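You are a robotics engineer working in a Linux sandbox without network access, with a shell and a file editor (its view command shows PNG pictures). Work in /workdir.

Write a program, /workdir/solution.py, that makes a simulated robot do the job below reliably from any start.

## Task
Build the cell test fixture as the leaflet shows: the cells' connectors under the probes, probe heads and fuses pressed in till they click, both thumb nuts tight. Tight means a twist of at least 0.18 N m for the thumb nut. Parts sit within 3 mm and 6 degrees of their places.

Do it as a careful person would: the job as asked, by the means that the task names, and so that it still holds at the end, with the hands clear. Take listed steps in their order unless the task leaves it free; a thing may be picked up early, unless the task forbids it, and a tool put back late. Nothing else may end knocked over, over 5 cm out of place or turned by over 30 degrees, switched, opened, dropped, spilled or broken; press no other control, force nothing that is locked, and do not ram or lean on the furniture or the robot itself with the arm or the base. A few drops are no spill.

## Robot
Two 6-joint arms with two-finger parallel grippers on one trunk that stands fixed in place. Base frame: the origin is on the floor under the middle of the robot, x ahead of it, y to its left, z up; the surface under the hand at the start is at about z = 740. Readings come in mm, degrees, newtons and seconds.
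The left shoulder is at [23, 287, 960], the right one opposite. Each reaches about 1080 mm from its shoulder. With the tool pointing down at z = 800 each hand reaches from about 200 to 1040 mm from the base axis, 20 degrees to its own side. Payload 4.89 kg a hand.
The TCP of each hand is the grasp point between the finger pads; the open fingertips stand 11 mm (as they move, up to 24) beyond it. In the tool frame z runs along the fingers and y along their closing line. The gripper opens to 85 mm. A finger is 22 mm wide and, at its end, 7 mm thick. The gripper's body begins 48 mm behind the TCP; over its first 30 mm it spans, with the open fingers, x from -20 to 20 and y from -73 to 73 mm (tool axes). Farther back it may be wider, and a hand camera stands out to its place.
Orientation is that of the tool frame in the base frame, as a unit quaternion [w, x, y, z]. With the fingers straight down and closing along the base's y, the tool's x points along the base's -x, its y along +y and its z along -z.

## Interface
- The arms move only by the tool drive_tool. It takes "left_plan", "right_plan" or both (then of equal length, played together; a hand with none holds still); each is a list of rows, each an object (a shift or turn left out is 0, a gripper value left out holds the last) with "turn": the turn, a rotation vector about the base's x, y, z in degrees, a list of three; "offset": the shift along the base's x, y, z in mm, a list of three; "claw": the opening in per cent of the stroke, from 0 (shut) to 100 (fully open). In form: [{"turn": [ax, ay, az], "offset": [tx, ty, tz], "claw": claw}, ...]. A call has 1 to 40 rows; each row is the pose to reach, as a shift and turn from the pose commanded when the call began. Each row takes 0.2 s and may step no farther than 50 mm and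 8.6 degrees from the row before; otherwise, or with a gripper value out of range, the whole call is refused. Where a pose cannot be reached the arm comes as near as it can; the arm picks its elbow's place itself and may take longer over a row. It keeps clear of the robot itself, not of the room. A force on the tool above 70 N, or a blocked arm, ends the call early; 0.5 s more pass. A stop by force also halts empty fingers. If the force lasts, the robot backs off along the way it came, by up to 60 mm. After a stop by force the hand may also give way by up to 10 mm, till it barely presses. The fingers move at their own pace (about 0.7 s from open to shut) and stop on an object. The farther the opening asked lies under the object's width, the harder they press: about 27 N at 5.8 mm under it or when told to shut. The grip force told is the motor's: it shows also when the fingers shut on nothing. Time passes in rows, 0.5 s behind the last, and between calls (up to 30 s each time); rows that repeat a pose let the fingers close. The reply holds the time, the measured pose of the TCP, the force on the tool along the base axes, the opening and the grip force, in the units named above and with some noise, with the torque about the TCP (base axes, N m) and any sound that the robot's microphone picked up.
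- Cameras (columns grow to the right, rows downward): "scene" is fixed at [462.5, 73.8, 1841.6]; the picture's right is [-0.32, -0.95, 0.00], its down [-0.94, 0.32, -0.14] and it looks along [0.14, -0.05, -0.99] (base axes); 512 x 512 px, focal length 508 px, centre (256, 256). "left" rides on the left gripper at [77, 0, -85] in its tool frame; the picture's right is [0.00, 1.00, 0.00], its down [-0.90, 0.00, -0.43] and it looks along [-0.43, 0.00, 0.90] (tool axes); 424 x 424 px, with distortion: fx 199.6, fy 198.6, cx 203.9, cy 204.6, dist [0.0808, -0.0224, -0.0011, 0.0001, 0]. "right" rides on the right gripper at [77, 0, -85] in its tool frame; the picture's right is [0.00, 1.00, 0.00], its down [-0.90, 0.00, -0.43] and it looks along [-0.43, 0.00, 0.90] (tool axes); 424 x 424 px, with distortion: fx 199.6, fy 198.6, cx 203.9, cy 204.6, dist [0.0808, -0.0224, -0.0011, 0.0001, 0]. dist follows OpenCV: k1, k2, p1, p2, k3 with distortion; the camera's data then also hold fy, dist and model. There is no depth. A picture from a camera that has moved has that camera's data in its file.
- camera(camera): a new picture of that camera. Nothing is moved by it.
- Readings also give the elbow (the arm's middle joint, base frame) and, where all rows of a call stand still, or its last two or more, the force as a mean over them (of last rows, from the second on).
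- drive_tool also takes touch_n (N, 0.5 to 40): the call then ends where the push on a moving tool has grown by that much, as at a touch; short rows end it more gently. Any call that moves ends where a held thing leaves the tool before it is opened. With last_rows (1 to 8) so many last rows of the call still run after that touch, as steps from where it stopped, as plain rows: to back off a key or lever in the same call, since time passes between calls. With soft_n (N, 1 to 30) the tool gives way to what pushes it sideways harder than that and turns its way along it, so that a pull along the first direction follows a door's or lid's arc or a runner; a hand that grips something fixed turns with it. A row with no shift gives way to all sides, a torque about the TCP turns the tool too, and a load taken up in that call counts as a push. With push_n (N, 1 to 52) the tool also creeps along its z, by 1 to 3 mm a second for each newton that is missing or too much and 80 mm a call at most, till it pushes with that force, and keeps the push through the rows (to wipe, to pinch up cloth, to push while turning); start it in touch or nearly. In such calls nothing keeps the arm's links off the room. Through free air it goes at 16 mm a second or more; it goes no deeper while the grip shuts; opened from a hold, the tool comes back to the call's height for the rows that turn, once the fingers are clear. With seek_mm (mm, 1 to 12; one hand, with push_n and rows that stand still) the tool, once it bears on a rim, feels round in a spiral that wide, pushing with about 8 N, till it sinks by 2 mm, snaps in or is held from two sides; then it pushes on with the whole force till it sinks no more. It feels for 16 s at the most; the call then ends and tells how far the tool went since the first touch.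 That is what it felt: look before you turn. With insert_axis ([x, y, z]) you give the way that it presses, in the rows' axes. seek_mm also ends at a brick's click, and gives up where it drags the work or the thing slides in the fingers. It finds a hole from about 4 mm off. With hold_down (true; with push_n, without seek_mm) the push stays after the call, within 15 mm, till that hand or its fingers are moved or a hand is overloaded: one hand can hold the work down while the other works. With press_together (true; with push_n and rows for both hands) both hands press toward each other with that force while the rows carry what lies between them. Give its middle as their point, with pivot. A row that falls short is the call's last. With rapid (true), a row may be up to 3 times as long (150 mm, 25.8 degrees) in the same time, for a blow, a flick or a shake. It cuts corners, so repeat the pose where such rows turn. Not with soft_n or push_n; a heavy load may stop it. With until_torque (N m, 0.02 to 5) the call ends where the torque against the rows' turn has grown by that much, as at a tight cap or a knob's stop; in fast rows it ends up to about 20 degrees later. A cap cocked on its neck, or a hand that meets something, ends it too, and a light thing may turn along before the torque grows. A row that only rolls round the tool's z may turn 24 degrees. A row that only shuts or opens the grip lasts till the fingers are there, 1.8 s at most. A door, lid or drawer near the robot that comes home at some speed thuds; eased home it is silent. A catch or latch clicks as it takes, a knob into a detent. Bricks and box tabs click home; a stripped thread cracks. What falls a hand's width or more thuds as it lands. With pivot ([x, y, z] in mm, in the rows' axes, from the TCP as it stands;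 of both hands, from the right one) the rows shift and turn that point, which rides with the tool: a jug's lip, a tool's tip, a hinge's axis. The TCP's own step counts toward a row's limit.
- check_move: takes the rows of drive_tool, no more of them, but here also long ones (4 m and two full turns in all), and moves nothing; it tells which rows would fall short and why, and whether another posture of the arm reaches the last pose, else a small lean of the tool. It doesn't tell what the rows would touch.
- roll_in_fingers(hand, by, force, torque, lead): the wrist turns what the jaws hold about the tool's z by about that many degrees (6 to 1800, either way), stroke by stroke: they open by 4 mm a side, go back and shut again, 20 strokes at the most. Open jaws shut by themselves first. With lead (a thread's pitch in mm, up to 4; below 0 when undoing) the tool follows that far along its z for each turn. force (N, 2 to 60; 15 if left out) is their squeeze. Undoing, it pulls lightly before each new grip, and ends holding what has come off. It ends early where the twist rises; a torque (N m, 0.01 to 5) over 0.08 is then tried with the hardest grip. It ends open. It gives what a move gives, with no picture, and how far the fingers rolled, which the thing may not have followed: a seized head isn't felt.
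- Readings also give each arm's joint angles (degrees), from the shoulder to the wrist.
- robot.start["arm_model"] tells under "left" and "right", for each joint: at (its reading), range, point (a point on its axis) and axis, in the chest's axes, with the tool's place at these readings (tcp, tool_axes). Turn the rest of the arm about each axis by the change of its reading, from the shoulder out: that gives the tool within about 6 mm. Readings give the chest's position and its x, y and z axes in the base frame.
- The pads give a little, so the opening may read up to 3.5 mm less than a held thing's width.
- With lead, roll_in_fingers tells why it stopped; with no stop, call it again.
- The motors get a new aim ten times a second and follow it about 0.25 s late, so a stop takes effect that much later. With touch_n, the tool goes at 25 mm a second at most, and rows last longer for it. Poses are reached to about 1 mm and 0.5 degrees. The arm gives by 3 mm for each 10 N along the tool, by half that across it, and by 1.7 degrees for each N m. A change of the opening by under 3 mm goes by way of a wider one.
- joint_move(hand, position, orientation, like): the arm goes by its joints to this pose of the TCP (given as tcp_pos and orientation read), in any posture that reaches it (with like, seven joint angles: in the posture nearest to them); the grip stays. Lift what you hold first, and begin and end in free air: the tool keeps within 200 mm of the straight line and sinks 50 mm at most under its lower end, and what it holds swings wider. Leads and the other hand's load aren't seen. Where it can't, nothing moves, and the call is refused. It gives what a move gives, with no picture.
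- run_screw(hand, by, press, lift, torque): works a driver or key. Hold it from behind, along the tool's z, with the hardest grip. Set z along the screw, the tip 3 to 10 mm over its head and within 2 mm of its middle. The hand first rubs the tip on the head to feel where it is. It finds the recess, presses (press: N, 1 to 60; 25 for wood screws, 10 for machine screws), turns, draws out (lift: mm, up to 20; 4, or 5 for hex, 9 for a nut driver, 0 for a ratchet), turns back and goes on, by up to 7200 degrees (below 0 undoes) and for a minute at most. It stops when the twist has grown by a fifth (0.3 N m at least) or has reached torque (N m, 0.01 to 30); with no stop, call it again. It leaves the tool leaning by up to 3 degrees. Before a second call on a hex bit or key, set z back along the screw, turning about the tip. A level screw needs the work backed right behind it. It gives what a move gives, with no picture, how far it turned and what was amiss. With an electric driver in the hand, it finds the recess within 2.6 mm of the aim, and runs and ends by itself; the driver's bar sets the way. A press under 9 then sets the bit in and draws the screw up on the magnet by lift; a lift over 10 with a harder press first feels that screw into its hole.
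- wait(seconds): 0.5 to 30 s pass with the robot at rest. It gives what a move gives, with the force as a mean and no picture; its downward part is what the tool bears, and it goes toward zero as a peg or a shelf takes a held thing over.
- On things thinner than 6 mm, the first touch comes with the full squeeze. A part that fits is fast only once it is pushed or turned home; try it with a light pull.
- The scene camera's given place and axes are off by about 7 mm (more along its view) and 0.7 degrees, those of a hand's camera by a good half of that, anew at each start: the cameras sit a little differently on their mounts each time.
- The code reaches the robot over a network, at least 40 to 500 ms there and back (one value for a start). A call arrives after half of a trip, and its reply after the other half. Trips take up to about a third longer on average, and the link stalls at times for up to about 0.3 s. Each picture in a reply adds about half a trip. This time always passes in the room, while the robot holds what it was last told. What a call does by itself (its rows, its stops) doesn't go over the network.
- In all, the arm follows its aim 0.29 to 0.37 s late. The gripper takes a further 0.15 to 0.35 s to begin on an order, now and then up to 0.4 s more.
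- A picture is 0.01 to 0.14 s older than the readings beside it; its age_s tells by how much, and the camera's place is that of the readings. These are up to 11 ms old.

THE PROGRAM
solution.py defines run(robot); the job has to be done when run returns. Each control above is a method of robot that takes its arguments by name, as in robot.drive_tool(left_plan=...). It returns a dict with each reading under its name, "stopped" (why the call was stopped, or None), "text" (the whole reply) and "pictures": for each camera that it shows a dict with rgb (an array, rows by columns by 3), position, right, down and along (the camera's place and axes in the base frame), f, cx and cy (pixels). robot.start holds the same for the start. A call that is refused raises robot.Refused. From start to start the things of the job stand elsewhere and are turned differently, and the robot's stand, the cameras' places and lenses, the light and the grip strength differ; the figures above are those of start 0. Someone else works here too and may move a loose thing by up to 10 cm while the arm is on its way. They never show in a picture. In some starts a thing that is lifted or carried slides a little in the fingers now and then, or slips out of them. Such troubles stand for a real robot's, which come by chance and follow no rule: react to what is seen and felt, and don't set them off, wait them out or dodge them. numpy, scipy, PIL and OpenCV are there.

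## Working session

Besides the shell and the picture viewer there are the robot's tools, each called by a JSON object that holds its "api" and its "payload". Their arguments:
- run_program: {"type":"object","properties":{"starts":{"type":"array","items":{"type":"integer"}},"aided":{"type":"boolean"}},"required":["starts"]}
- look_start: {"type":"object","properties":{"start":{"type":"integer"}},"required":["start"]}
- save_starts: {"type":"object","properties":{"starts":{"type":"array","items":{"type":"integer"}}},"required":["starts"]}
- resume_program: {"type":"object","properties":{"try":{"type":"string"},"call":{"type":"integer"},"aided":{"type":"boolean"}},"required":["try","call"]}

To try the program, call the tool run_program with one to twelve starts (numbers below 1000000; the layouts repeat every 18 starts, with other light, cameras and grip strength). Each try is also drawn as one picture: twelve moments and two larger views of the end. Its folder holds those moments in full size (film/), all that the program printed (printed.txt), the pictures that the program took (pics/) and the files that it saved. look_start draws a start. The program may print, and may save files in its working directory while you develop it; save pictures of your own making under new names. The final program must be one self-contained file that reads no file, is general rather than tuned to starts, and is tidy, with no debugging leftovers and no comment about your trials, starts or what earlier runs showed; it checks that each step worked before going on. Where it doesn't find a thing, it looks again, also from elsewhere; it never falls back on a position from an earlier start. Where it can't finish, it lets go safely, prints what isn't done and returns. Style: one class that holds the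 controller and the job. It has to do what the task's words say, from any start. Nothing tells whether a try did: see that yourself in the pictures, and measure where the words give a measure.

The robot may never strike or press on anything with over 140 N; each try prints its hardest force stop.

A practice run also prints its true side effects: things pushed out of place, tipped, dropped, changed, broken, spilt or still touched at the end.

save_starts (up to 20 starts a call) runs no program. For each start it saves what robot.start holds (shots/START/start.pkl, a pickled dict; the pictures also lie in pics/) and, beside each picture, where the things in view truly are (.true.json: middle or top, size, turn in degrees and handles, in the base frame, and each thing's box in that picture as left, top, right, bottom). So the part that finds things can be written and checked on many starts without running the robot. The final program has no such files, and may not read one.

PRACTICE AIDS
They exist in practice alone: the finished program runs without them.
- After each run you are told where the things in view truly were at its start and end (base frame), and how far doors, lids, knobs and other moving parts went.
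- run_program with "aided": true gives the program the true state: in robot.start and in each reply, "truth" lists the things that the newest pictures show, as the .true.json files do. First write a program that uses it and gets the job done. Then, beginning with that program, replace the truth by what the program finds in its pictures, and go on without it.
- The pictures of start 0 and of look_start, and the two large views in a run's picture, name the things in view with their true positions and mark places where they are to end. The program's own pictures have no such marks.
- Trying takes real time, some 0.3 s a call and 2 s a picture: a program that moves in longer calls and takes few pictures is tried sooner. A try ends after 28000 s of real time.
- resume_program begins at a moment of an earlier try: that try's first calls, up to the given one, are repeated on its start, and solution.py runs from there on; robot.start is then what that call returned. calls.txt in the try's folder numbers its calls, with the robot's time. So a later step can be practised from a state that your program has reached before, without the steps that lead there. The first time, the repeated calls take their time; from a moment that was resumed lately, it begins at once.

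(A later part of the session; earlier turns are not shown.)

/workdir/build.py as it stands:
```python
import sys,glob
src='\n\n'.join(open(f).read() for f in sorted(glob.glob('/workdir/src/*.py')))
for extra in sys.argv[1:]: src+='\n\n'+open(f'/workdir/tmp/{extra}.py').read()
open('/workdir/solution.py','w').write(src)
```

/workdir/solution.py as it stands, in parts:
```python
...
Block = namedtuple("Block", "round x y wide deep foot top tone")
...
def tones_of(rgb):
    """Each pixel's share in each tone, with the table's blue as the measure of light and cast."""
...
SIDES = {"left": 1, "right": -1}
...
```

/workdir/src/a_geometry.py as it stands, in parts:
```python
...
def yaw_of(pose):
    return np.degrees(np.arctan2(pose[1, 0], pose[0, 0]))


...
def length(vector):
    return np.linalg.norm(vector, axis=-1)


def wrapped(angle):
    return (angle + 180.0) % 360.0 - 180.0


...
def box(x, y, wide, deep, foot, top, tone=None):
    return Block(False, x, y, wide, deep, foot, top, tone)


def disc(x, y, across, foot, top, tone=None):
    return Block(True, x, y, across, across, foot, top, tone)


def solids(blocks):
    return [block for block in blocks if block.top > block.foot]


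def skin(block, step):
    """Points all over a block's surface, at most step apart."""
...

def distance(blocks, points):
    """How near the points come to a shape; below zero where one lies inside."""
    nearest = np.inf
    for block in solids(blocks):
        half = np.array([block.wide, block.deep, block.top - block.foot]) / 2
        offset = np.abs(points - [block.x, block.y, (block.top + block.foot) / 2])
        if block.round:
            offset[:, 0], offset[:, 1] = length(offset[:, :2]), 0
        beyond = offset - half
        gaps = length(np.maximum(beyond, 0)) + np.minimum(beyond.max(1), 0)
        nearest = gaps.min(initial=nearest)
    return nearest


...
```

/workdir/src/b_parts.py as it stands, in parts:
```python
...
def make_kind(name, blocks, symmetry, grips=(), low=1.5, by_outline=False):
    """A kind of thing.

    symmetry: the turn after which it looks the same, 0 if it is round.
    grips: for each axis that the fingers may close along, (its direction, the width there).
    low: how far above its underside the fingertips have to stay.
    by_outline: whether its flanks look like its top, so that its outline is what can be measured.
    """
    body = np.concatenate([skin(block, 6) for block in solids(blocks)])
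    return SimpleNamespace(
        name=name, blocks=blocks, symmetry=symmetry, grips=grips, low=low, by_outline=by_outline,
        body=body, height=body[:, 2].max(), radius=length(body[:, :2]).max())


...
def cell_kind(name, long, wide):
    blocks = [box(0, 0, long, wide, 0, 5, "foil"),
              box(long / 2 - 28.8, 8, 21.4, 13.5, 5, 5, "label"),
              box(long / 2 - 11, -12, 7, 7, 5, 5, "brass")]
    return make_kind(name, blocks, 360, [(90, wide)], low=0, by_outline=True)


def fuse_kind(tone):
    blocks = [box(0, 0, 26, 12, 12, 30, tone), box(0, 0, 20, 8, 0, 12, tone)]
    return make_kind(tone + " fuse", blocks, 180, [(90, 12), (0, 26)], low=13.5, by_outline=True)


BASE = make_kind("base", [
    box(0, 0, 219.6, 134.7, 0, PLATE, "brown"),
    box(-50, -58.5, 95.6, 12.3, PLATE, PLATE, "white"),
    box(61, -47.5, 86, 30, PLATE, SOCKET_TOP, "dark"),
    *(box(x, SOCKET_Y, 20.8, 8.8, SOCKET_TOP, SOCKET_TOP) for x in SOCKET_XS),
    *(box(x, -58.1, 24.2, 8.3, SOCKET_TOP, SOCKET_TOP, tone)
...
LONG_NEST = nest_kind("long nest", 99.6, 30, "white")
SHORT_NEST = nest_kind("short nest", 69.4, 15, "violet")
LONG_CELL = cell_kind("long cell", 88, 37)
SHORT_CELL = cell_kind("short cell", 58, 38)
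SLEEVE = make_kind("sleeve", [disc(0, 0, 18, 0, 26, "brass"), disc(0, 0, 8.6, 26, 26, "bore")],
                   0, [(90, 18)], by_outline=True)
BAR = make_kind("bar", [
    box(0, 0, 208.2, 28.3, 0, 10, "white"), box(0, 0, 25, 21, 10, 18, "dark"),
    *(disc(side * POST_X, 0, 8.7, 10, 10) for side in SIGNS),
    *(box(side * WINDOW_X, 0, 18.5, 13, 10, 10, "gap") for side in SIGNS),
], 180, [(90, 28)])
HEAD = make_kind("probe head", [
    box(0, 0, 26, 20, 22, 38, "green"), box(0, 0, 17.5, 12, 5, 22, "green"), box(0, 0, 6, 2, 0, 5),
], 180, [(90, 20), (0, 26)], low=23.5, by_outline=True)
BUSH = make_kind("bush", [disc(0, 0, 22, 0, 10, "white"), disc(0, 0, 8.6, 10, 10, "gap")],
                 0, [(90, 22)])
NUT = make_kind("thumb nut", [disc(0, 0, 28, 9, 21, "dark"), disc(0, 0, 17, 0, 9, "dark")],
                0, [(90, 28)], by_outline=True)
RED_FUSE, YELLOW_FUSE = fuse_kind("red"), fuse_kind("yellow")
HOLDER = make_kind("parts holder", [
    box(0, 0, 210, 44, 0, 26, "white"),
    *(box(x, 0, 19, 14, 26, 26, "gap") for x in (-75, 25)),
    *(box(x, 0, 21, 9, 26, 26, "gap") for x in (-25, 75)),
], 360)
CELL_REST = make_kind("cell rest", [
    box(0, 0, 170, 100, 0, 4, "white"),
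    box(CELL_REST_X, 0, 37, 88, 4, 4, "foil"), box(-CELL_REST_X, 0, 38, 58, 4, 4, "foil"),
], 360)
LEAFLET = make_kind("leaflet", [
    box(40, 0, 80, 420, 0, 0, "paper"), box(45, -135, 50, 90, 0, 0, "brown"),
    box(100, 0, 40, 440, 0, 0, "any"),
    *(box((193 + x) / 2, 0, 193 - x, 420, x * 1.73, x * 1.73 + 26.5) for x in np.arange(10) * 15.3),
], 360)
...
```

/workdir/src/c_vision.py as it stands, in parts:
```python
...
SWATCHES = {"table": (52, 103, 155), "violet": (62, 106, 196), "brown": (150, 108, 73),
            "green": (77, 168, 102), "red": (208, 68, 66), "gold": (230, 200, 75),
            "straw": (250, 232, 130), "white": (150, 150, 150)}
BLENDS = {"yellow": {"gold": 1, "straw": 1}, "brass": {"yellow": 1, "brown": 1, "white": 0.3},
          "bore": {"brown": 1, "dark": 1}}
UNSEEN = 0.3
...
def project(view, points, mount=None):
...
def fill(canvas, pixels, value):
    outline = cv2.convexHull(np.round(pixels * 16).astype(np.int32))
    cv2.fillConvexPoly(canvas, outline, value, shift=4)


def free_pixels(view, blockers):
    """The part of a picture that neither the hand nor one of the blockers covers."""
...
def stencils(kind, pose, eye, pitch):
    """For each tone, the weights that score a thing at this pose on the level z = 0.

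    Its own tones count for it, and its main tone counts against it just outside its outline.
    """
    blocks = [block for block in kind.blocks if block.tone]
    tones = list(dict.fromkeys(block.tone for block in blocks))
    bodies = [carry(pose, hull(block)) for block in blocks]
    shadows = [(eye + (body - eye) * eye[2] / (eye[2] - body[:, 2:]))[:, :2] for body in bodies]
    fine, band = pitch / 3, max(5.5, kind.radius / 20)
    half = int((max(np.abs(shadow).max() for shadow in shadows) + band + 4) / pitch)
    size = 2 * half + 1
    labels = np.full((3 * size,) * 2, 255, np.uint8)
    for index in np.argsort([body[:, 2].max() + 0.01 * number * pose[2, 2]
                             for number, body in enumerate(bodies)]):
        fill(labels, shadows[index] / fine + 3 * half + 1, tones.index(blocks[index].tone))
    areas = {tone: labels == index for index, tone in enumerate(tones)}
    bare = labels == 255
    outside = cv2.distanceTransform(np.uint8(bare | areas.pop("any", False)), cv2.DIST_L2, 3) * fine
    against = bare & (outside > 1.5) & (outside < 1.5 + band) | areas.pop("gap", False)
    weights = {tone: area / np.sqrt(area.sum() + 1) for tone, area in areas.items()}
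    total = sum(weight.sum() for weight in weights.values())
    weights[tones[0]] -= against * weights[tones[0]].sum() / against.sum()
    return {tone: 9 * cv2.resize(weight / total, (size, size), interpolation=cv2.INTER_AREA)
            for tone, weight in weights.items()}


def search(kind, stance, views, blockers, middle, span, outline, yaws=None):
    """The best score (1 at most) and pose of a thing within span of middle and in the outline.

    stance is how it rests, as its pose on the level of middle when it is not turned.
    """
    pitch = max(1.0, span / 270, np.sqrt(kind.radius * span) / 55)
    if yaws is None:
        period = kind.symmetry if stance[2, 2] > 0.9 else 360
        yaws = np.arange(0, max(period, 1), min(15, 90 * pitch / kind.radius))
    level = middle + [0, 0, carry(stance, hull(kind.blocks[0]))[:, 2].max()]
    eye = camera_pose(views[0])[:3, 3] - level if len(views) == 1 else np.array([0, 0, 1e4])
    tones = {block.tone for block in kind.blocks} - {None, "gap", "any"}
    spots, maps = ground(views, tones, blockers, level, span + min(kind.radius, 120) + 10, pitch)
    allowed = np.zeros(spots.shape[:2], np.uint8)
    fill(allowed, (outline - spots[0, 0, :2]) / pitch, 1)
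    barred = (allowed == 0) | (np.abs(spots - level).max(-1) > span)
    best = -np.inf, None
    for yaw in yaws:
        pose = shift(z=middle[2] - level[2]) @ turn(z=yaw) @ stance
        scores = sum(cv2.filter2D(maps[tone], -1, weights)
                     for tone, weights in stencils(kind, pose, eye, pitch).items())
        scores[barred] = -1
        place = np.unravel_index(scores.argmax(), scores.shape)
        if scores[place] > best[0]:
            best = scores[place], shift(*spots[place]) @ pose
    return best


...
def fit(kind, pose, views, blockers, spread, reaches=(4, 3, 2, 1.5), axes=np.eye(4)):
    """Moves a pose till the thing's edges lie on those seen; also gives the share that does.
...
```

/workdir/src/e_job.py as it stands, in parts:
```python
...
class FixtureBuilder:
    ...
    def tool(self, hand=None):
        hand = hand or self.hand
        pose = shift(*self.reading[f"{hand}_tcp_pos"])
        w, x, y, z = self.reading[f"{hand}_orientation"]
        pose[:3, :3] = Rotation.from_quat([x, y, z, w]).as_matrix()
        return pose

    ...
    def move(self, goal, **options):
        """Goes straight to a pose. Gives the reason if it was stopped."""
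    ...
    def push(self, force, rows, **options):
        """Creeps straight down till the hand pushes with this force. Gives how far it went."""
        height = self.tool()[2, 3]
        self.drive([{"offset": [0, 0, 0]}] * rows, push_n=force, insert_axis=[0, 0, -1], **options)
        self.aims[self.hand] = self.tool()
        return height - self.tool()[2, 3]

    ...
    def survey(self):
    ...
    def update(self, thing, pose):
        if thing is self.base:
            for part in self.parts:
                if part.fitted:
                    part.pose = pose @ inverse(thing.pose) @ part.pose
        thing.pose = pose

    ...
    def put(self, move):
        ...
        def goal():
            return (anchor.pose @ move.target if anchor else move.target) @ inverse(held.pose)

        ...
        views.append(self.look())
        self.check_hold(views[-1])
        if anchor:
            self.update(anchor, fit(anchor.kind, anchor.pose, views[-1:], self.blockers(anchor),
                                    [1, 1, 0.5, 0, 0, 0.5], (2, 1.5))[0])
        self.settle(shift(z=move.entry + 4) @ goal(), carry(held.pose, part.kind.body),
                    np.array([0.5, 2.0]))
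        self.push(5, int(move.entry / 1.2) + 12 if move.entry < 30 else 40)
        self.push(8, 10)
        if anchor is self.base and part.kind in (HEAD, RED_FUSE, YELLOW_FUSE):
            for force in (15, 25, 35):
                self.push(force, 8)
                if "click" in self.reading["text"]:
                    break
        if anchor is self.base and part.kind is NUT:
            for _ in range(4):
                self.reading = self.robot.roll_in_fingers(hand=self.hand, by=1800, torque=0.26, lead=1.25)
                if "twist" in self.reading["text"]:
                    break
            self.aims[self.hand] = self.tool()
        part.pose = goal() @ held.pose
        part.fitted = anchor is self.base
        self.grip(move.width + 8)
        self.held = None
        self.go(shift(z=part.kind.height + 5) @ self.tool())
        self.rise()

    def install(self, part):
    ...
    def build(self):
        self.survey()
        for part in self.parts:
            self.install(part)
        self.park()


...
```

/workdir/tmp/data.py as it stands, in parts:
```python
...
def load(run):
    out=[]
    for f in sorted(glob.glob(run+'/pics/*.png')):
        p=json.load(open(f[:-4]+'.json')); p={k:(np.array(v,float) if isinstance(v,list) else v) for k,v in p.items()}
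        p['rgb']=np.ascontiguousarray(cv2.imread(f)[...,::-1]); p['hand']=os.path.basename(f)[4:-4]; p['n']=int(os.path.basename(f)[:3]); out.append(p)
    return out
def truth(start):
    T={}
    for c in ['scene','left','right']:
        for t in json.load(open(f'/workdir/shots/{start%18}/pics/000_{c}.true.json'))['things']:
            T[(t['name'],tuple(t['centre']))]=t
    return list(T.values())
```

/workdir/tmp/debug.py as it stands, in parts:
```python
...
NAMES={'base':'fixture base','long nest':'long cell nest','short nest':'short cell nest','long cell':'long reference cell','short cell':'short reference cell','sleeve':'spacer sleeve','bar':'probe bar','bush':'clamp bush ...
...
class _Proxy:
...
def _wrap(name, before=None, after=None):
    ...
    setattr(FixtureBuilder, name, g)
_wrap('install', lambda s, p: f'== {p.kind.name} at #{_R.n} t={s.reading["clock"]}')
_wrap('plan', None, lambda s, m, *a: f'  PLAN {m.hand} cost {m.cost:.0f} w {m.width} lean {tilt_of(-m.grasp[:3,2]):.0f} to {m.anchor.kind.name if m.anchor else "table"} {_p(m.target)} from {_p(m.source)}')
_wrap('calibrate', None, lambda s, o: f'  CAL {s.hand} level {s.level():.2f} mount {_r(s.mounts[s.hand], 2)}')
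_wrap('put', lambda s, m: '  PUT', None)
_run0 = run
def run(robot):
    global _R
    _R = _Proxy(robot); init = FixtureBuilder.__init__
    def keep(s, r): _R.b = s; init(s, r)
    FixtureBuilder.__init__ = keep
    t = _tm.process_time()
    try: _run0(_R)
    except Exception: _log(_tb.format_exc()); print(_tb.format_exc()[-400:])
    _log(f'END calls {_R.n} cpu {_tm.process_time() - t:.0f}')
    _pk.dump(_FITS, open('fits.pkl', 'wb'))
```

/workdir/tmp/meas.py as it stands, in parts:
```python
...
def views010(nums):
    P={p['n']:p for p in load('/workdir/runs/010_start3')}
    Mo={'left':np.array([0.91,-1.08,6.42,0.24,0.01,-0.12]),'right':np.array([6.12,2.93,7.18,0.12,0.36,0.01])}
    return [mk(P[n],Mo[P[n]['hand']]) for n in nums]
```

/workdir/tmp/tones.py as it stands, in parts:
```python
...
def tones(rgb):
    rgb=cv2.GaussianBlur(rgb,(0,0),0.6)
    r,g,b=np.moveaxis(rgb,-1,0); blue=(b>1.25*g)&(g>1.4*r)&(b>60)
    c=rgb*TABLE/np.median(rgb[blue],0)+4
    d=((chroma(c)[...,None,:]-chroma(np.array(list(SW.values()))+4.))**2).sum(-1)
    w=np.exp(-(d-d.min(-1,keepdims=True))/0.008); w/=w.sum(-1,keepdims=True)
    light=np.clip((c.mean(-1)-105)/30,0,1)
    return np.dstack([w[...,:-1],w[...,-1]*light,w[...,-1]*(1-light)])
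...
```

View /workdir/tmp/a.png

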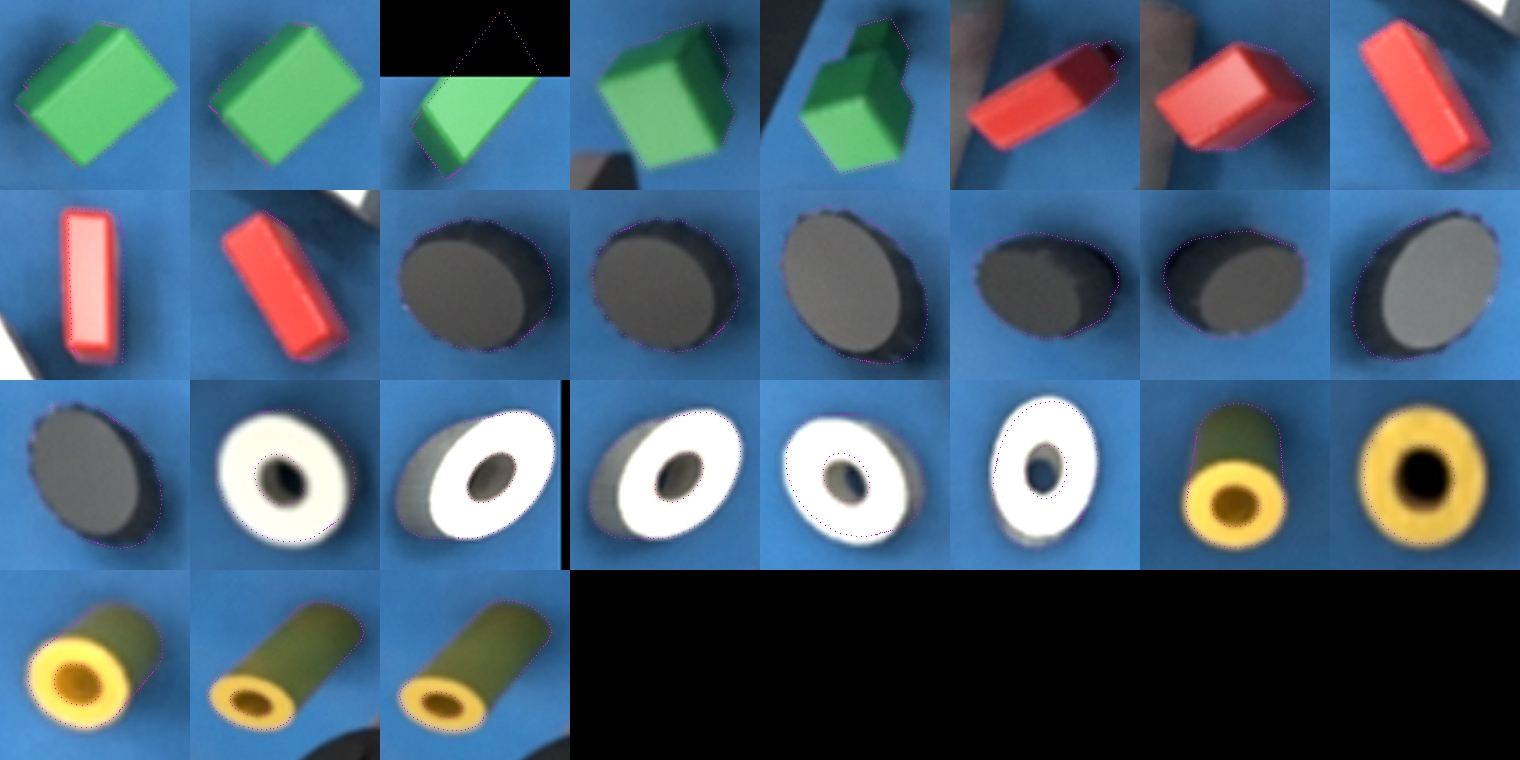

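```bash
cd /workdir && python3 - <<'E'
import re
def sub(f,a,b,cnt=1):
    s=open(f).read(); assert a in s,(f,a); open(f,'w').write(s.replace(a,b,cnt))
B='src/b_parts.py'
sub(B,'''    body = np.concatenate([skin(block, 6) for block in solids(blocks)])
''','''    step = max(6.0, max(block.deep for block in blocks) / 20)
    body = np.concatenate([skin(block, step) for block in solids(blocks)])
    body = body[gaps_to(blocks, body) > -1]
''')
sub(B,'''    blocks = [box(0, 0, long, wide, 0, 5, "foil"),
              box(long / 2 - 28.8, 8, 21.4, 13.5, 5, 5, "label"),
              box(long / 2 - 11, -12, 7, 7, 5, 5, "brass")]
    return make_kind(name, blocks, 360, [(90, wide)], low=0, by_outline=True)''','''    flap, top = 14.6, 3.2
    blocks = [box(-flap / 2, 0, long - flap, wide, 0, top, "foil"),
              box((long - flap) / 2, 0, flap, wide - 1.3, 0, 1.3, "foil"),
              box(long / 2 - 28.3, 8.1, 21.5, 13.7, top, top, "label"),
              box(long / 2 - 10.1, -11.4, 4.2, 7.6, 1.3, 1.3, "brass")]
    return make_kind(name, blocks, 360, [(90, wide)], low=-0.5, by_outline=True)''')
sub(B,'"long cell", 88, 37','"long cell", 88.1, 36.6'); sub(B,'"short cell", 58, 38','"short cell", 57.6, 37.8')
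sub(B,'box(0, 0, 26, 12, 12, 30, tone), box(0, 0, 20, 8, 0, 12, tone)','box(0, 0, 25.3, 11.6, 12, 29.6, tone), box(0, 0, 19.5, 6, 0, 12, tone)')
sub(B,'box(0, 0, 26, 20, 22, 38, "green"), box(0, 0, 17.5, 12, 5, 22, "green"), box(0, 0, 6, 2, 0, 5),','box(0, 0, 25.4, 19, 22, 37.6, "green"), box(0, 0, 16, 12, 7, 22, "green"), box(0, 0, 6, 2, 0, 7),')
sub(B,'disc(0, 0, 28, 9, 21, "dark"), disc(0, 0, 17, 0, 9, "dark")','disc(0, 0, 27.5, 10, 20, "dark"), disc(0, 0, 17.7, 0, 10, "dark")')
A='src/a_geometry.py'
sub(A,'''def distance(blocks, points):
    """How near the points come to a shape; below zero where one lies inside."""
    nearest = np.inf
''','''def gaps_to(blocks, points):
    """How far each point is from a shape; below zero where it lies inside."""
    nearest = np.full(len(points), np.inf)
''')
sub(A,'''        gaps = length(np.maximum(beyond, 0)) + np.minimum(beyond.max(1), 0)
        nearest = gaps.min(initial=nearest)
    return nearest
''','''        nearest = np.minimum(nearest, length(np.maximum(beyond, 0)) + np.minimum(beyond.max(1), 0))
    return nearest


def distance(blocks, points):
    return gaps_to(blocks, points).min() if len(points) else np.inf
''')
C='src/c_vision.py'
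sub(C,'''    shadows = [(eye + (body - eye) * eye[2] / (eye[2] - body[:, 2:]))[:, :2] for body in bodies]
''','''    shadows = [(eye + (body - eye) * eye[2] / (eye[2] - body[:, 2:]))[:, :2] for body in bodies]
    uppers = [body[:, 2] > body[:, 2].mean() - 0.01 for body in bodies]
''')
sub(C,'''        fill(labels, shadows[index] / fine + 3 * half + 1, tones.index(blocks[index].tone))
''','''        corners = shadows[index] / fine + 3 * half + 1
        fill(labels, corners, 254)
        fill(labels, corners[uppers[index]], tones.index(blocks[index].tone))
''')
sub(C,"Its own tones count for it, and its main tone counts against it just outside its outline.","The tones of its top count for it, and its main tone counts against it just outside its outline.")
E
cat > tmp/t1.py <<'E'
from meas import *
import cProfile,pstats
for k in (BASE,LEAFLET,HOLDER,CELL_REST,BAR,LONG_NEST): print(k.name,len(k.body))
P=load('/workdir/runs/010_start3'); nums=[p['n'] for p in P if p['hand']!='scene' and p['n']>0]
t=time.process_time(); V=views010(nums); print('view',(time.process_time()-t)/len(V))
T=truth(3); out=np.array([[0,-900],[1300,-900],[1300,900],[0,900.]])
for kind in (SLEEVE,HEAD,RED_FUSE,NUT,BUSH,BAR):
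  for t in T:
    if t['name']!=NAMES.get(kind.name,kind.name): continue
    c=np.array(t['centre']); s=''
    for v,n in zip(V,nums):
        px=project(v,c); d=length(c-v.given[:3,3])
        if d<260 and 25<px[0]<400 and 20<px[1]<400 and free_pixels(v,[])[int(px[1])-12:int(px[1])+12,int(px[0])-12:int(px[0])+12].min()>0:
            t0=time.process_time()
            sc,pose=search(kind,np.eye(4),[v],[],np.array([c[0],c[1],740]),20,out); t1=time.process_time()
            p2,sup=fit(kind,pose,[v],[],[4,4,1.5,0,0,8 if kind.symmetry else 0]); t2=time.process_time()
            print(kind.name,n,f'{sc:.2f}',(pose[:2,3]-c[:2]).round(1),f'{sup:.2f}',(p2[:3,3]-[c[0],c[1],740]).round(1),round(wrapped(2*(yaw_of(p2)-t['yaw']))/2,1) if kind.symmetry else '',f'{t1-t0:.2f} {t2-t1:.2f}')
E
cd tmp; python3 t1.py
```

```text
base 2436
leaflet 3504
parts holder 992
cell rest 1080
bar 590
long nest 556
view 0.1726510131632653
sleeve 82 0.61 [-0.5  1.5] 0.94 [0.7 0.5 0.2]  0.01 0.03
sleeve 239 0.78 [ 0.5 -1.5] 1.00 [ 0.7 -0.9  0.7]  0.01 0.03
sleeve 242 0.62 [-0.5 -0.5] 0.89 [ 0.9 -0.7  0.1]  0.01 0.03
sleeve 250 0.44 [19.5 -6.5] 0.23 [20.  -6.2  0.1]  0.01 0.02
sleeve 273 0.00 [ 19.5 -19.5] 0.00 [ 19.5 -19.5   0. ]  0.01 0.03
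sleeve 160 0.59 [0.5 0.5] 0.98 [ 1.7 -0.7 -0. ]  0.01 0.03
sleeve 163 0.52 [-1.5  1.5] 1.00 [ 1.9 -0.4 -0.1]  0.01 0.02
sleeve 223 0.59 [0.5 0.5] 0.98 [ 1.7 -0.7 -0. ]  0.01 0.02
sleeve 226 0.54 [-0.5  0.5] 1.00 [ 2.  -1.  -0.1]  0.01 0.02
sleeve 253 0.60 [ 0.5 -0.5] 0.86 [ 1.4 -0.5 -0. ]  0.01 0.02
sleeve 256 0.61 [ 0.5 -0.5] 0.87 [ 1.3 -0.5  0. ]  0.01 0.02
sleeve 273 0.73 [ 1.5 -0.5] 1.00 [ 1.  -1.   0.9]  0.01 0.02
sleeve 276 0.63 [0.5 0.5] 0.84 [ 1.1 -0.4  0.4]  0.01 0.03
probe head 131 0.95 [ 0.5 -0.5] 0.75 [ 1.1 -1.2 -0.6] 0.3 0.07 0.03
probe head 82 0.99 [-0.5  0.5] 0.93 [ 0.3  0.4 -0.1] 1.4 0.07 0.02
probe head 89 0.98 [-0.5 -0.5] 0.98 [ 0.1  0.3 -0.3] 0.4 0.08 0.03
probe head 239 0.70 [ 3.5 -3.5] 0.57 [ 0.7 -1.   0.1] -0.1 0.08 0.03
probe head 242 0.97 [ 0.5 -1.5] 0.88 [ 0.7 -0.7 -0.4] 0.2 0.07 0.03
probe head 250 0.98 [ 0.5 -1.5] 0.85 [ 0.5 -0.6 -0.4] 0.0 0.07 0.03
probe head 273 0.95 [1.5 1.5] 0.80 [ 0.9 -1.  -0.5] -2.1 0.10 0.03
probe head 276 0.96 [1.5 1.5] 0.91 [ 1.4 -0.7 -0.3] -4.0 0.14 0.03
red fuse 82 0.26 [-0.5 -1.5] 1.00 [-0.6 -0.7 -0.2] 1.4 0.06 0.02
red fuse 253 0.94 [ 0.5 -0.5] 1.00 [ 1.2 -1.3 -0.4] 1.4 0.06 0.03
red fuse 256 0.93 [0.5 0.5] 1.00 [ 1.1 -1.4 -0.5] 1.2 0.06 0.02
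red fuse 273 0.56 [ 3.5 -1.5] 0.67 [ 1.6 -1.8  0.2] -4.2 0.07 0.03
red fuse 276 0.92 [1.5 0.5] 0.84 [ 1.1 -0.5  0.3] 1.1 0.09 0.03
thumb nut 239 0.95 [ 1.5 -0.5] 0.69 [ 1.4 -1.6 -0.9]  0.01 0.03
thumb nut 242 0.96 [0.5 0.5] 0.87 [ 1.5 -1.2 -0.9]  0.01 0.03
thumb nut 250 0.95 [0.5 0.5] 0.84 [ 1.4 -1.3 -0.5]  0.01 0.02
thumb nut 86 0.95 [ 2.5 -2.5] 0.89 [ 1.3 -2.  -0.3]  0.01 0.02
bush 82 0.95 [-0.5 -0.5] 1.00 [-0.2 -0.   0.6]  0.01 0.02
bush 242 0.93 [ 0.5 -1.5] 1.00 [ 0.4 -1.5  0.7]  0.01 0.02
bush 250 0.96 [ 0.5 -1.5] 1.00 [ 0.2 -1.6  0.9]  0.01 0.02
bush 253 0.96 [ 1.5 -0.5] 1.00 [ 1.4 -0.2  0.5]  0.01 0.02
bush 256 0.97 [ 1.5 -0.5] 1.00 [ 1.3 -0.2  0.6]  0.01 0.02
bush 273 0.95 [ 1.5 -1.5] 1.00 [ 1.4 -0.6  1. ]  0.01 0.03
bar 58 0.93 [ 0.5 -0.5] 0.88 [ 0.5 -1.1 -0.4] 0.7 6.22 0.05
bar 112 0.41 [-1.5 -8.5] 0.32 [ 1.  -6.8  0.3] -4.6 6.10 0.03
bar 115 0.45 [-1.5 -0.5] 0.51 [-1.  -0.4  0.5] 0.2 6.28 0.04
bar 160 0.17 [-19.5  19.5] 0.12 [-17.2  18.5   0.2] 52.6 5.82 0.03
bar 163 0.40 [-0.5 -0.5] 0.46 [-0.4 -0.5  0.3] 1.0 6.56 0.03
bar 191 0.39 [-0.5 -0.5] 0.38 [ 0.4 -0.2  0.4] 0.7 6.23 0.03
bar 194 0.50 [ -1.5 -19.5] 0.31 [  1.6 -18.9   0.8] 1.0 6.46 0.03
bar 223 0.35 [-17.5  -3.5] 0.21 [-16.8  -3.8   0.4] 28.4 6.33 0.04
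bar 226 0.41 [-3.5 -0.5] 0.49 [-1.1 -0.7  0.4] 1.8 5.79 0.03
```

```bash
cd /workdir && grep -nE "nest" runs/010_start3/log.txt | grep -E "search|fit" | cut -c1-150 | head -30; python3 - <<'E'
def sub(f,a,b,cnt=1):
    s=open(f).read(); assert a in s,(f,a); open(f,'w').write(s.replace(a,b,cnt))
C='src/c_vision.py'
sub(C,'pitch = max(1.0, span / 270, np.sqrt(kind.radius * span) / 55)','pitch = max(1.0, span / 270, min(kind.radius / 36, 3.5), np.sqrt(kind.radius * span) / 55)')
sub(C,'''"green": (77, 168, 102), "red": (208, 68, 66), "gold": (230, 200, 75),
            "straw": (250, 232, 130), "white": (150, 150, 150)}
BLENDS = {"yellow": {"gold": 1, "straw": 1}, "brass": {"yellow": 1, "brown": 1, "white": 0.3},
          "bore": {"brown": 1, "dark": 1}}''','''"green": (77, 168, 102), "scarlet": (208, 68, 66), "pink": (235, 140, 138),
            "gold": (230, 200, 75), "straw": (250, 232, 130), "white": (150, 150, 150)}
BLENDS = {"red": {"scarlet": 1, "pink": 1}, "yellow": {"gold": 1, "straw": 1},
          "brass": {"yellow": 1, "brown": 1, "white": 0.3}, "bore": {"brown": 1, "dark": 1}}''')
E
cd tmp; cat t_find.py; python3 t1.py | grep -E "fuse|bar"
```

```text
31:    search long nest span 640 0.76 (595.0,436.6,740.0 y11.1 t0.0)
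32:    search short nest span 640 0.50 (473.0,148.2,740.0 y159.0 t0.0)
83:    search long nest span 20 0.92 (595.5,435.1,740.0 y13.0 t0.0)
84:    fit long nest v[78] (595.2,434.9,740.0 y12.8 t0.0) sup 0.83 d(tool) 0.06,0.29,-0.02 rot 0.0,0.0,0.2 err 0.2,-1.1,0.0 yaw -0.2 tilt 0
85:    fit long nest v[75, 78] (595.4,435.1,739.9 y12.9 t0.0) sup 0.88 d(tool) -0.09,-0.16,0.14 rot -0.0,-0.0,-0.0 err 0.4,-0.9,-0.1 yaw -0.1 tilt 0
118:    search short nest span 20 0.04 (452.9,165.8,740.0 y76.5 t0.0)
119:    search short nest span 130 0.61 (415.0,183.0,740.0 y172.0 t0.0)
120:    fit short nest v[106] (415.2,183.7,741.1 y169.8 t0.0) sup 0.78 d(tool) -0.65,0.13,-1.11 rot -0.0,-0.0,2.2 err 2.2,-3.3,1.1 yaw -0.2 tilt 0
128:    search short nest span 20 0.72 (399.7,194.2,741.1 y172.1 t0.0)
129:    fit short nest v[114] (400.3,194.2,740.4 y171.4 t0.0) sup 0.85 d(tool) 0.10,0.66,0.69 rot 0.0,-0.0,0.7 err 1.3,-0.8,0.4 yaw 0.4 tilt 0
136:    search short nest span 20 0.72 (399.8,193.7,740.4 y172.1 t0.0)
137:    fit short nest v[121] (400.2,194.5,740.7 y171.5 t0.0) sup 0.88 d(tool) 0.89,0.24,-0.32 rot 0.0,0.0,0.6 err 1.2,-0.5,0.7 yaw 0.5 tilt 0
138:    fit short nest v[118, 121] (400.1,194.2,740.1 y171.5 t0.0) sup 0.92 d(tool) -0.38,0.00,0.63 rot 0.0,-0.0,0.0 err 1.1,-0.8,0.1 yaw 0.5 tilt 0
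from lib import *
ORDER=[BASE,LEAFLET,HOLDER,CELL_REST,LONG_CELL,SHORT_CELL,BAR,LONG_NEST,SHORT_NEST,HEAD,HEAD,RED_FUSE,YELLOW_FUSE,SLEEVE,SLEEVE,NUT,NUT,BUSH,BUSH]
for s in map(int,sys.argv[1:]):
    P=[p for p in load(f'runs/008_start{s}') if p['n']>3]
    V=[mk(p,np.zeros(6)) for h in ('left','right') for p in [q for q in P if q['hand']==h][:4]]
    found=[]; T=truth(s); t0=time.time(); out=[]
    O=table_outline(V,np.array([720,0,740]),700)
    for k in ORDER:
        mid,span,bl=np.array([720,0,740.]),640,found
        if k in(LONG_CELL,SHORT_CELL): mid,span,bl=carry(rest,[43 if k is LONG_CELL else -43,0,14]),25,[f for f in found if f[0] is not CELL_REST.blocks]
        sc,pose=search(k,np.eye(4),V,bl,mid,span,O,None if k is LEAFLET else None)
        found.append((k.blocks,pose))
        if k is CELL_REST: rest=pose
        c=[t for t in T if t['name']==NAMES.get(k.name,k.name)]
        if c:
            t=min(c,key=lambda t:length(np.array(t['centre'][:2])-pose[:2,3]))
            e=f"{length(np.array(t['centre'][:2])-pose[:2,3]):.0f}"+(f"/{wrapped((yaw_of(pose)-t['yaw'])*360/k.symmetry)*k.symmetry/360:.0f}" if k.symmetry else '')
        else: e=f'({pose[0,3]:.0f},{pose[1,3]:.0f},{yaw_of(pose):.0f})'
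        out.append(f'{"".join(w[:2] for w in k.name.split())} {sc:.2f} {e}')
    print(s,f'{time.time()-t0:.0f}s','; '.join(out))
bar 590
red fuse 82 0.99 [-0.5 -1.5] 1.00 [-0.6 -0.7 -0.2] 1.4 0.05 0.02
red fuse 253 0.99 [0.5 0.5] 1.00 [ 1.2 -1.3 -0.3] 1.4 0.06 0.02
red fuse 256 0.99 [0.5 0.5] 1.00 [ 1.1 -1.4 -0.5] 1.2 0.06 0.02
red fuse 273 0.99 [ 1.5 -1.5] 0.83 [ 0.2 -2.  -1.1] 0.1 0.06 0.02
red fuse 276 0.98 [1.5 0.5] 0.84 [ 1.1 -0.5  0.3] 1.1 0.08 0.02
bar 58 0.84 [ 1.5 -1.5] 0.88 [ 0.5 -1.1 -0.4] 0.7 0.33 0.03
bar 112 0.41 [ -1.5 -10.2] 0.31 [ 1.  -6.8  0.3] -4.6 0.35 0.03
bar 115 0.44 [-1.5 -1.5] 0.52 [-1.3 -0.6  0.8] 0.2 0.35 0.03
bar 160 0.17 [-19.  19.] 0.16 [-17.5  17.6   0.4] 49.7 0.35 0.03
bar 163 0.38 [-1.5  1.5] 0.46 [-0.5 -0.5  0.3] 1.0 0.34 0.03
bar 191 0.38 [ 1.5 -1.5] 0.40 [ 0.7 -0.2  0.3] 0.8 0.34 0.03
bar 194 0.48 [ -1.5 -19. ] 0.27 [ -1.9 -18.9  -0. ] -5.7 0.33 0.03
bar 223 0.34 [-19.   -4.4] 0.21 [-19.8  -5.5   0.5] 26.4 0.34 0.03
bar 226 0.39 [-4.4 -1.5] 0.24 [-4.  -1.2  0.3] 6.1 0.34 0.03
```

```bash
cd /workdir && (python3 tmp/t_find.py 18 19 20 21 22 > tmp/o1 & python3 tmp/t_find.py 23 24 25 26 > tmp/o2; wait; cat tmp/o1 tmp/o2)
```

```text
18 15s ba 0.72 10/3; le 0.63 (918,120,2); paho 0.66 (646,-188,-88); cere 0.79 (814,359,79); loce 0.65 9/1; shce 0.60 8/1; ba 0.65 5/-2; lone 0.91 7/1; shne 0.49 9/-3; prhe 0.87 5/2; prhe 0.86 7/6; refu 0.84 7/3; yefu 0.73 5/0; sl 0.51 6; sl 0.47 7; thnu 0.83 6; thnu 0.82 7; bu 0.67 6; bu 0.66 7
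19 15s ba 0.78 2/0; le 0.61 (988,89,0); paho 0.62 (756,-188,-92); cere 0.79 (887,391,96); loce 0.59 2/1; shce 0.54 3/1; ba 0.64 2/-1; lone 0.57 3/-11; shne 0.46 3/-2; prhe 0.75 2/-1; prhe 0.72 4/8; refu 0.59 5/-10; yefu 0.81 4/-1; sl 0.43 4; sl 0.39 4; thnu 0.86 3; thnu 0.47 653; bu 0.78 4; bu 0.77 6
20 14s ba 0.76 3/-2; le 0.59 (957,151,-2); paho 0.65 (699,-83,-92); cere 0.80 (868,413,92); loce 0.62 5/-0; shce 0.65 5/2; ba 0.71 5/1; lone 0.86 1/2; shne 0.48 23/37; prhe 0.87 5/8; prhe 0.73 5/2; refu 0.61 2/1; yefu 0.76 7/5; sl 0.48 4; sl 0.47 5; thnu 0.88 4; thnu 0.79 5; bu 0.82 4; bu 0.73 4
21 17s ba 0.75 4/-0; le 0.62 (848,175,0); paho 0.65 (599,-136,-88); cere 0.79 (759,409,79); loce 0.62 3/0; shce 0.48 4/0; ba 0.65 5/2; lone 0.83 4/-2; shne 0.52 1/0; prhe 0.88 3/-2; prhe 0.84 3/2; refu 0.73 2/3; yefu 0.75 4/8; sl 0.55 3; sl 0.54 4; thnu 0.85 4; thnu 0.84 3; bu 0.78 4; bu 0.67 1
22 15s ba 0.72 7/-0; le 0.63 (895,198,-2); paho 0.56 (651,-136,-88); cere 0.76 (759,436,92); loce 0.59 3/2; shce 0.49 3/2; ba 0.76 1/2; lone 0.81 3/0; shne 0.57 3/1; prhe 0.83 2/4; prhe 0.63 3/4; refu 0.67 5/-13; yefu 0.63 1/5; sl 0.48 2; sl 0.42 1; thnu 0.79 2; thnu 0.74 2; bu 0.79 2; bu 0.76 1
23 16s ba 0.77 9/-1; le 0.57 (1027,206,0); paho 0.59 (746,-88,-88); cere 0.80 (951,413,88); loce 0.55 6/1; shce 0.56 5/-1; ba 0.64 7/-1; lone 0.82 6/-3; shne 0.50 8/3; prhe 0.60 0/18; prhe 0.56 2/15; refu 0.51 3/1; yefu 0.83 8/-4; sl 0.48 4; sl 0.36 6; thnu 0.83 7; thnu 0.68 7; bu 0.72 6; bu 0.51 8
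24 16s ba 0.70 5/-1; le 0.63 (903,-82,0); paho 0.66 (646,-283,-88); cere 0.80 (823,254,88); loce 0.50 4/0; shce 0.54 4/1; ba 0.69 0/-1; lone 0.84 3/2; shne 0.50 3/0; prhe 0.84 1/3; prhe 0.81 2/-7; refu 0.86 4/1; yefu 0.84 3/5; sl 0.50 1; sl 0.49 3; thnu 0.82 3; thnu 0.79 4; bu 0.79 2; bu 0.78 4
25 17s ba 0.79 3/0; le 0.62 (848,12,5); paho 0.75 (599,-236,-88); cere 0.75 (750,304,88); loce 0.38 5/-2; shce 0.50 5/1; ba 0.67 1/2; lone 0.86 6/2; shne 0.55 5/-2; prhe 0.91 1/-0; prhe 0.83 3/4; refu 0.70 3/-3; yefu 0.67 1/9; sl 0.48 0; sl 0.46 5; thnu 0.76 1; thnu 0.72 2; bu 0.81 1; bu 0.71 3
26 16s ba 0.74 3/1; le 0.60 (918,-4,2); paho 0.71 (656,-288,-92); cere 0.79 (827,281,100); loce 0.51 1/0; shce 0.58 1/0; ba 0.67 3/1; lone 0.81 1/1; shne 0.47 1/-2; prhe 0.89 6/-3; prhe 0.75 4/-5; refu 0.73 7/2; yefu 0.82 7/-3; sl 0.52 7; sl 0.44 5; thnu 0.85 7; thnu 0.84 7; bu 0.81 7; bu 0.39 16
```

```bash
cd /workdir && python3 - <<'E'
def sub(f,a,b,cnt=1):
    s=open(f).read(); assert a in s,(f,a); open(f,'w').write(s.replace(a,b,cnt))
J='src/e_job.py'
sub(J,'''        self.push(8, 10)
''','''        self.push(8, 10)
        if self.tool()[2, 3] > goal()[2, 3] + move.entry - 2 and part.kind is not NUT:
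            self.push(10, 10, seek_mm=3)
''')
sub(J,"for force in (15, 25, 35):","for force in (12, 18, 25, 35, 45):")
sub(J,'''        part.pose = goal() @ held.pose
''','''        self.left = self.tool()[2, 3] - goal()[2, 3]
        part.pose = goal() @ held.pose
''')
sub(J,'''        self.survey()
        for part in self.parts:
            self.install(part)''','''        if self.outline is None:
            self.survey()
        for part in self.parts:
            if not part.fitted:
                self.install(part)''')
D='tmp/debug.py'
sub(D,"_wrap('install', lambda s, p: f'== {p.kind.name} at #{_R.n} t={s.reading[\"clock\"]}')",'''_RESUME = None
def _save(s, p):
    st = dict(n=_R.n, aims=s.aims, mounts=s.mounts, levels=s.levels, hand=s.hand, outline=s.outline, shoulders=s.shoulders, things=[{k: v for k, v in vars(t).items() if k != 'kind'} for t in s.things], views=[v.n for v in s.views])
    for v in s.views:
        if v.n not in _VIEWS: _VIEWS[v.n] = dict(vars(v), rgb=v.rgb.astype(np.uint8), tones=None, blockers=[([tuple(b) for b in B], P) for B, P in v.blockers])
    _STATES[_R.n] = st
    return f'== {p.kind.name} at #{_R.n} t={s.reading["clock"]} cpu {_tm.process_time():.0f}'
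_STATES, _VIEWS = {}, {}
def _load(s):
    states, views = _pk.load(open(f'/workdir/runs/{_RESUME[0]}/states.pkl', 'rb')); st = states[_RESUME[1]]; _R.n = st['n']
    for k in ('aims', 'mounts', 'levels', 'hand', 'outline', 'shoulders'): setattr(s, k, st[k])
    for t, d in zip(s.things, st['things']): vars(t).update(d)
    s.views = [SimpleNamespace(**dict(views[n], rgb=views[n]['rgb'].astype(np.float32), tones=tones_of(views[n]['rgb'].astype(np.float32)), blockers=[([Block(*b) for b in B], P) for B, P in views[n]['blockers']])) for n in st['views']]
_wrap('install', _save)''')
sub(D,"_wrap('put', lambda s, m: '  PUT', None)","_wrap('put', lambda s, m: '  PUT', lambda s, o, m: f'  LEFT {s.left:.1f}')")
sub(D,"def keep(s, r): _R.b = s; init(s, r)","""def keep(s, r):
        _R.b = s
        if _RESUME and 'arm_model' not in r.start: r.start = dict(r.start, arm_model={h: {'point': [[0, 0, 0]]} for h in SIDES})
        init(s, r)
        if _RESUME: _load(s)""")
sub(D,"    _pk.dump(_FITS, open('fits.pkl', 'wb'))","    _pk.dump(_FITS, open('fits.pkl', 'wb')); _pk.dump((_STATES, _VIEWS), open('states.pkl', 'wb'))")
open('build.py','w').write('''import sys,glob
src='\\n\\n'.join(open(f).read() for f in sorted(glob.glob('/workdir/src/*.py')))
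if 'debug' in sys.argv[1:]: src+='\\n\\n'+open('/workdir/tmp/debug.py').read()
for a in sys.argv[1:]:
    if ':' in a: r,n=a.split(':'); src+=f'\\n_RESUME = ({r!r}, {int(n)})\\n'
    if a.endswith('.py'): src+='\\n'+open('/workdir/tmp/'+a).read()
open('/workdir/solution.py','w').write(src)
''')
E
python3 build.py debug && python3 -c "import solution" ; rm -f log.txt
```

```text
(no output)
```

{"api": "run_program", "payload": {"starts": [3,8], "aided": true}}

```text
start 3: the program ran to its end; ended at 198 s after 86 calls; force stops 0; side effects: none; picture: runs/011_start3/film.png
truly, at the start (base frame, mm): fixture base middle [653.0, 140.0, 776.0], turned -90.0 degrees; long cell nest middle [595.0, 436.0, 747.0], turned -167.0 degrees; long reference cell middle [768.0, 454.0, 756.0], turned -10.0 degrees; short cell nest middle [471.0, 149.0, 747.0], turned -21.0 degrees; short reference cell middle [753.0, 369.0, 756.0], turned -10.0 degrees; probe bar middle [765.0, 134.0, 749.0], turned -85.0 degrees; spacer sleeve middle [765.0, -163.0, 753.0], turned 71.0 degrees; clamp bush middle [687.0, -50.0, 745.0], turned 170.0 degrees; spacer sleeve middle [722.0, -8.0, 753.0], turned -170.0 degrees; clamp bush middle [918.0, -86.0, 745.0], turned -15.0 degrees; thumb nut middle [738.0, -229.0, 750.0], turned -29.0 degrees; probe head middle [477.0, 44.0, 759.0], turned 11.0 degrees; thumb nut middle [455.0, -166.0, 750.0], turned 160.0 degrees; probe head middle [719.0, -112.0, 759.0], turned -43.0 degrees; red fuse plug middle [645.0, -39.0, 755.0], turned 57.0 degrees; yellow fuse plug middle [580.0, -283.0, 755.0], turned -143.0 degrees
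truly, at the end (base frame, mm): fixture base middle [653.0, 140.0, 776.0], turned -90.0 degrees; long cell nest middle [588.0, 433.0, 747.0], turned -167.0 degrees; long reference cell middle [768.0, 454.0, 756.0], turned -10.0 degrees; short cell nest middle [471.0, 149.0, 747.0], turned -21.0 degrees; short reference cell middle [753.0, 369.0, 756.0], turned -10.0 degrees; probe bar middle [765.0, 134.0, 749.0], turned -85.0 degrees; spacer sleeve middle [765.0, -163.0, 753.0], turned 71.0 degrees; clamp bush middle [687.0, -50.0, 745.0], turned 170.0 degrees; spacer sleeve middle [722.0, -8.0, 753.0], turned -170.0 degrees; clamp bush middle [918.0, -86.0, 745.0], turned -15.0 degrees; thumb nut middle [738.0, -229.0, 750.0], turned -29.0 degrees; probe head middle [477.0, 44.0, 759.0], turned 11.0 degrees; thumb nut middle [455.0, -166.0, 750.0], turned 160.0 degrees; probe head middle [719.0, -112.0, 759.0], turned -43.0 degrees; red fuse plug middle [645.0, -39.0, 755.0], turned 57.0 degrees; yellow fuse plug middle [580.0, -283.0, 755.0], turned -143.0 degrees
 1080, in put
    self.travel(self.above(goal()))
    ~~~~~~~~~~~^^^^^^^^^^^^^^^^^^^^
  File "solution.py", line 830, in travel
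    self.go(corner)
    ~~~~~~~^^^^^^^^
  File "solution.py", line 743, in go
    raise RuntimeError(f"a move fell short ({stopped})")
RuntimeError: a move fell short (stopped in row 3 (left hand): the held thing left the tool; the commanded pose is now the measured one)

start 8: the program ran to its end; ended at 629 s after 301 calls; force stops 0; side effects: none; picture: runs/011_start8/film.png
truly, at the start (base frame, mm): fixture base middle [689.0, -43.0, 776.0], turned -175.0 degrees; long cell nest middle [628.0, 129.0, 747.0], turned 88.0 degrees; long reference cell middle [822.0, 320.0, 756.0], turned 10.0 degrees; short cell nest middle [654.0, 217.0, 747.0], turned -19.0 degrees; short reference cell middle [836.0, 236.0, 756.0], turned 10.0 degrees; probe bar middle [853.0, 14.0, 749.0], turned 80.0 degrees; spacer sleeve middle [675.0, -514.0, 753.0], turned -19.0 degrees; clamp bush middle [775.0, -170.0, 745.0], turned -32.0 degrees; spacer sleeve middle [561.0, -282.0, 753.0], turned 141.0 degrees; clamp bush middle [988.0, -277.0, 745.0], turned -124.0 degrees; thumb nut middle [480.0, -339.0, 750.0], turned -56.0 degrees; probe head middle [764.0, -376.0, 759.0], turned 111.0 degrees; thumb nut middle [788.0, -266.0, 750.0], turned 102.0 degrees; probe head middle [583.0, -228.0, 759.0], turned 18.0 degrees; red fuse plug middle [855.0, -348.0, 755.0], turned 118.0 degrees; yellow fuse plug middle [723.0, -198.0, 755.0], turned 93.0 degrees
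truly, at the end (base frame, mm): fixture base middle [689.0, -43.0, 776.0], turned -175.0 degrees; long cell nest middle [735.0, -48.0, 765.0], turned -175.0 degrees; long reference cell middle [735.0, -47.0, 769.0], turned -85.0 degrees; short cell nest middle [669.0, -69.0, 765.0], turned 5.0 degrees; short reference cell middle [670.0, -69.0, 769.0], turned -85.0 degrees; probe bar middle [694.0, -85.0, 793.0], turned -175.0 degrees; spacer sleeve middle [783.0, -77.0, 771.0], turned 18.0 degrees; clamp bush middle [775.0, -170.0, 745.0], turned -32.0 degrees; spacer sleeve middle [603.0, -92.0, 771.0], turned -145.0 degrees; clamp bush middle [988.0, -277.0, 745.0], turned -124.0 degrees; probe head middle [660.0, -88.0, 791.0], turned -175.0 degrees; thumb nut middle [788.0, -266.0, 750.0], turned 102.0 degrees; probe head middle [583.0, -228.0, 759.0], turned 18.0 degrees; red fuse plug middle [855.0, -348.0, 755.0], turned 118.0 degrees; yellow fuse plug middle [723.0, -198.0, 755.0], turned 93.0 degrees; parts holder middle [650.0, -285.0, 753.0], turned -90.0 degrees

    ~~~~~~~~^^^^^^
  File "solution.py", line 1183, in g
    try: o = f(s, *a, **k)
             ~^^^^^^^^^^^^
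  File "solution.py", line 1114, in put
    self.go(shift(z=part.kind.height + 5) @ self.tool())
    ~~~~~~~^^^^^^^^^^^^^^^^^^^^^^^^^^^^^^^^^^^^^^^^^^^^^
  File "solution.py", line 743, in go
    raise RuntimeError(f"a move fell short ({stopped})")
RuntimeError: a move fell short (None)
```

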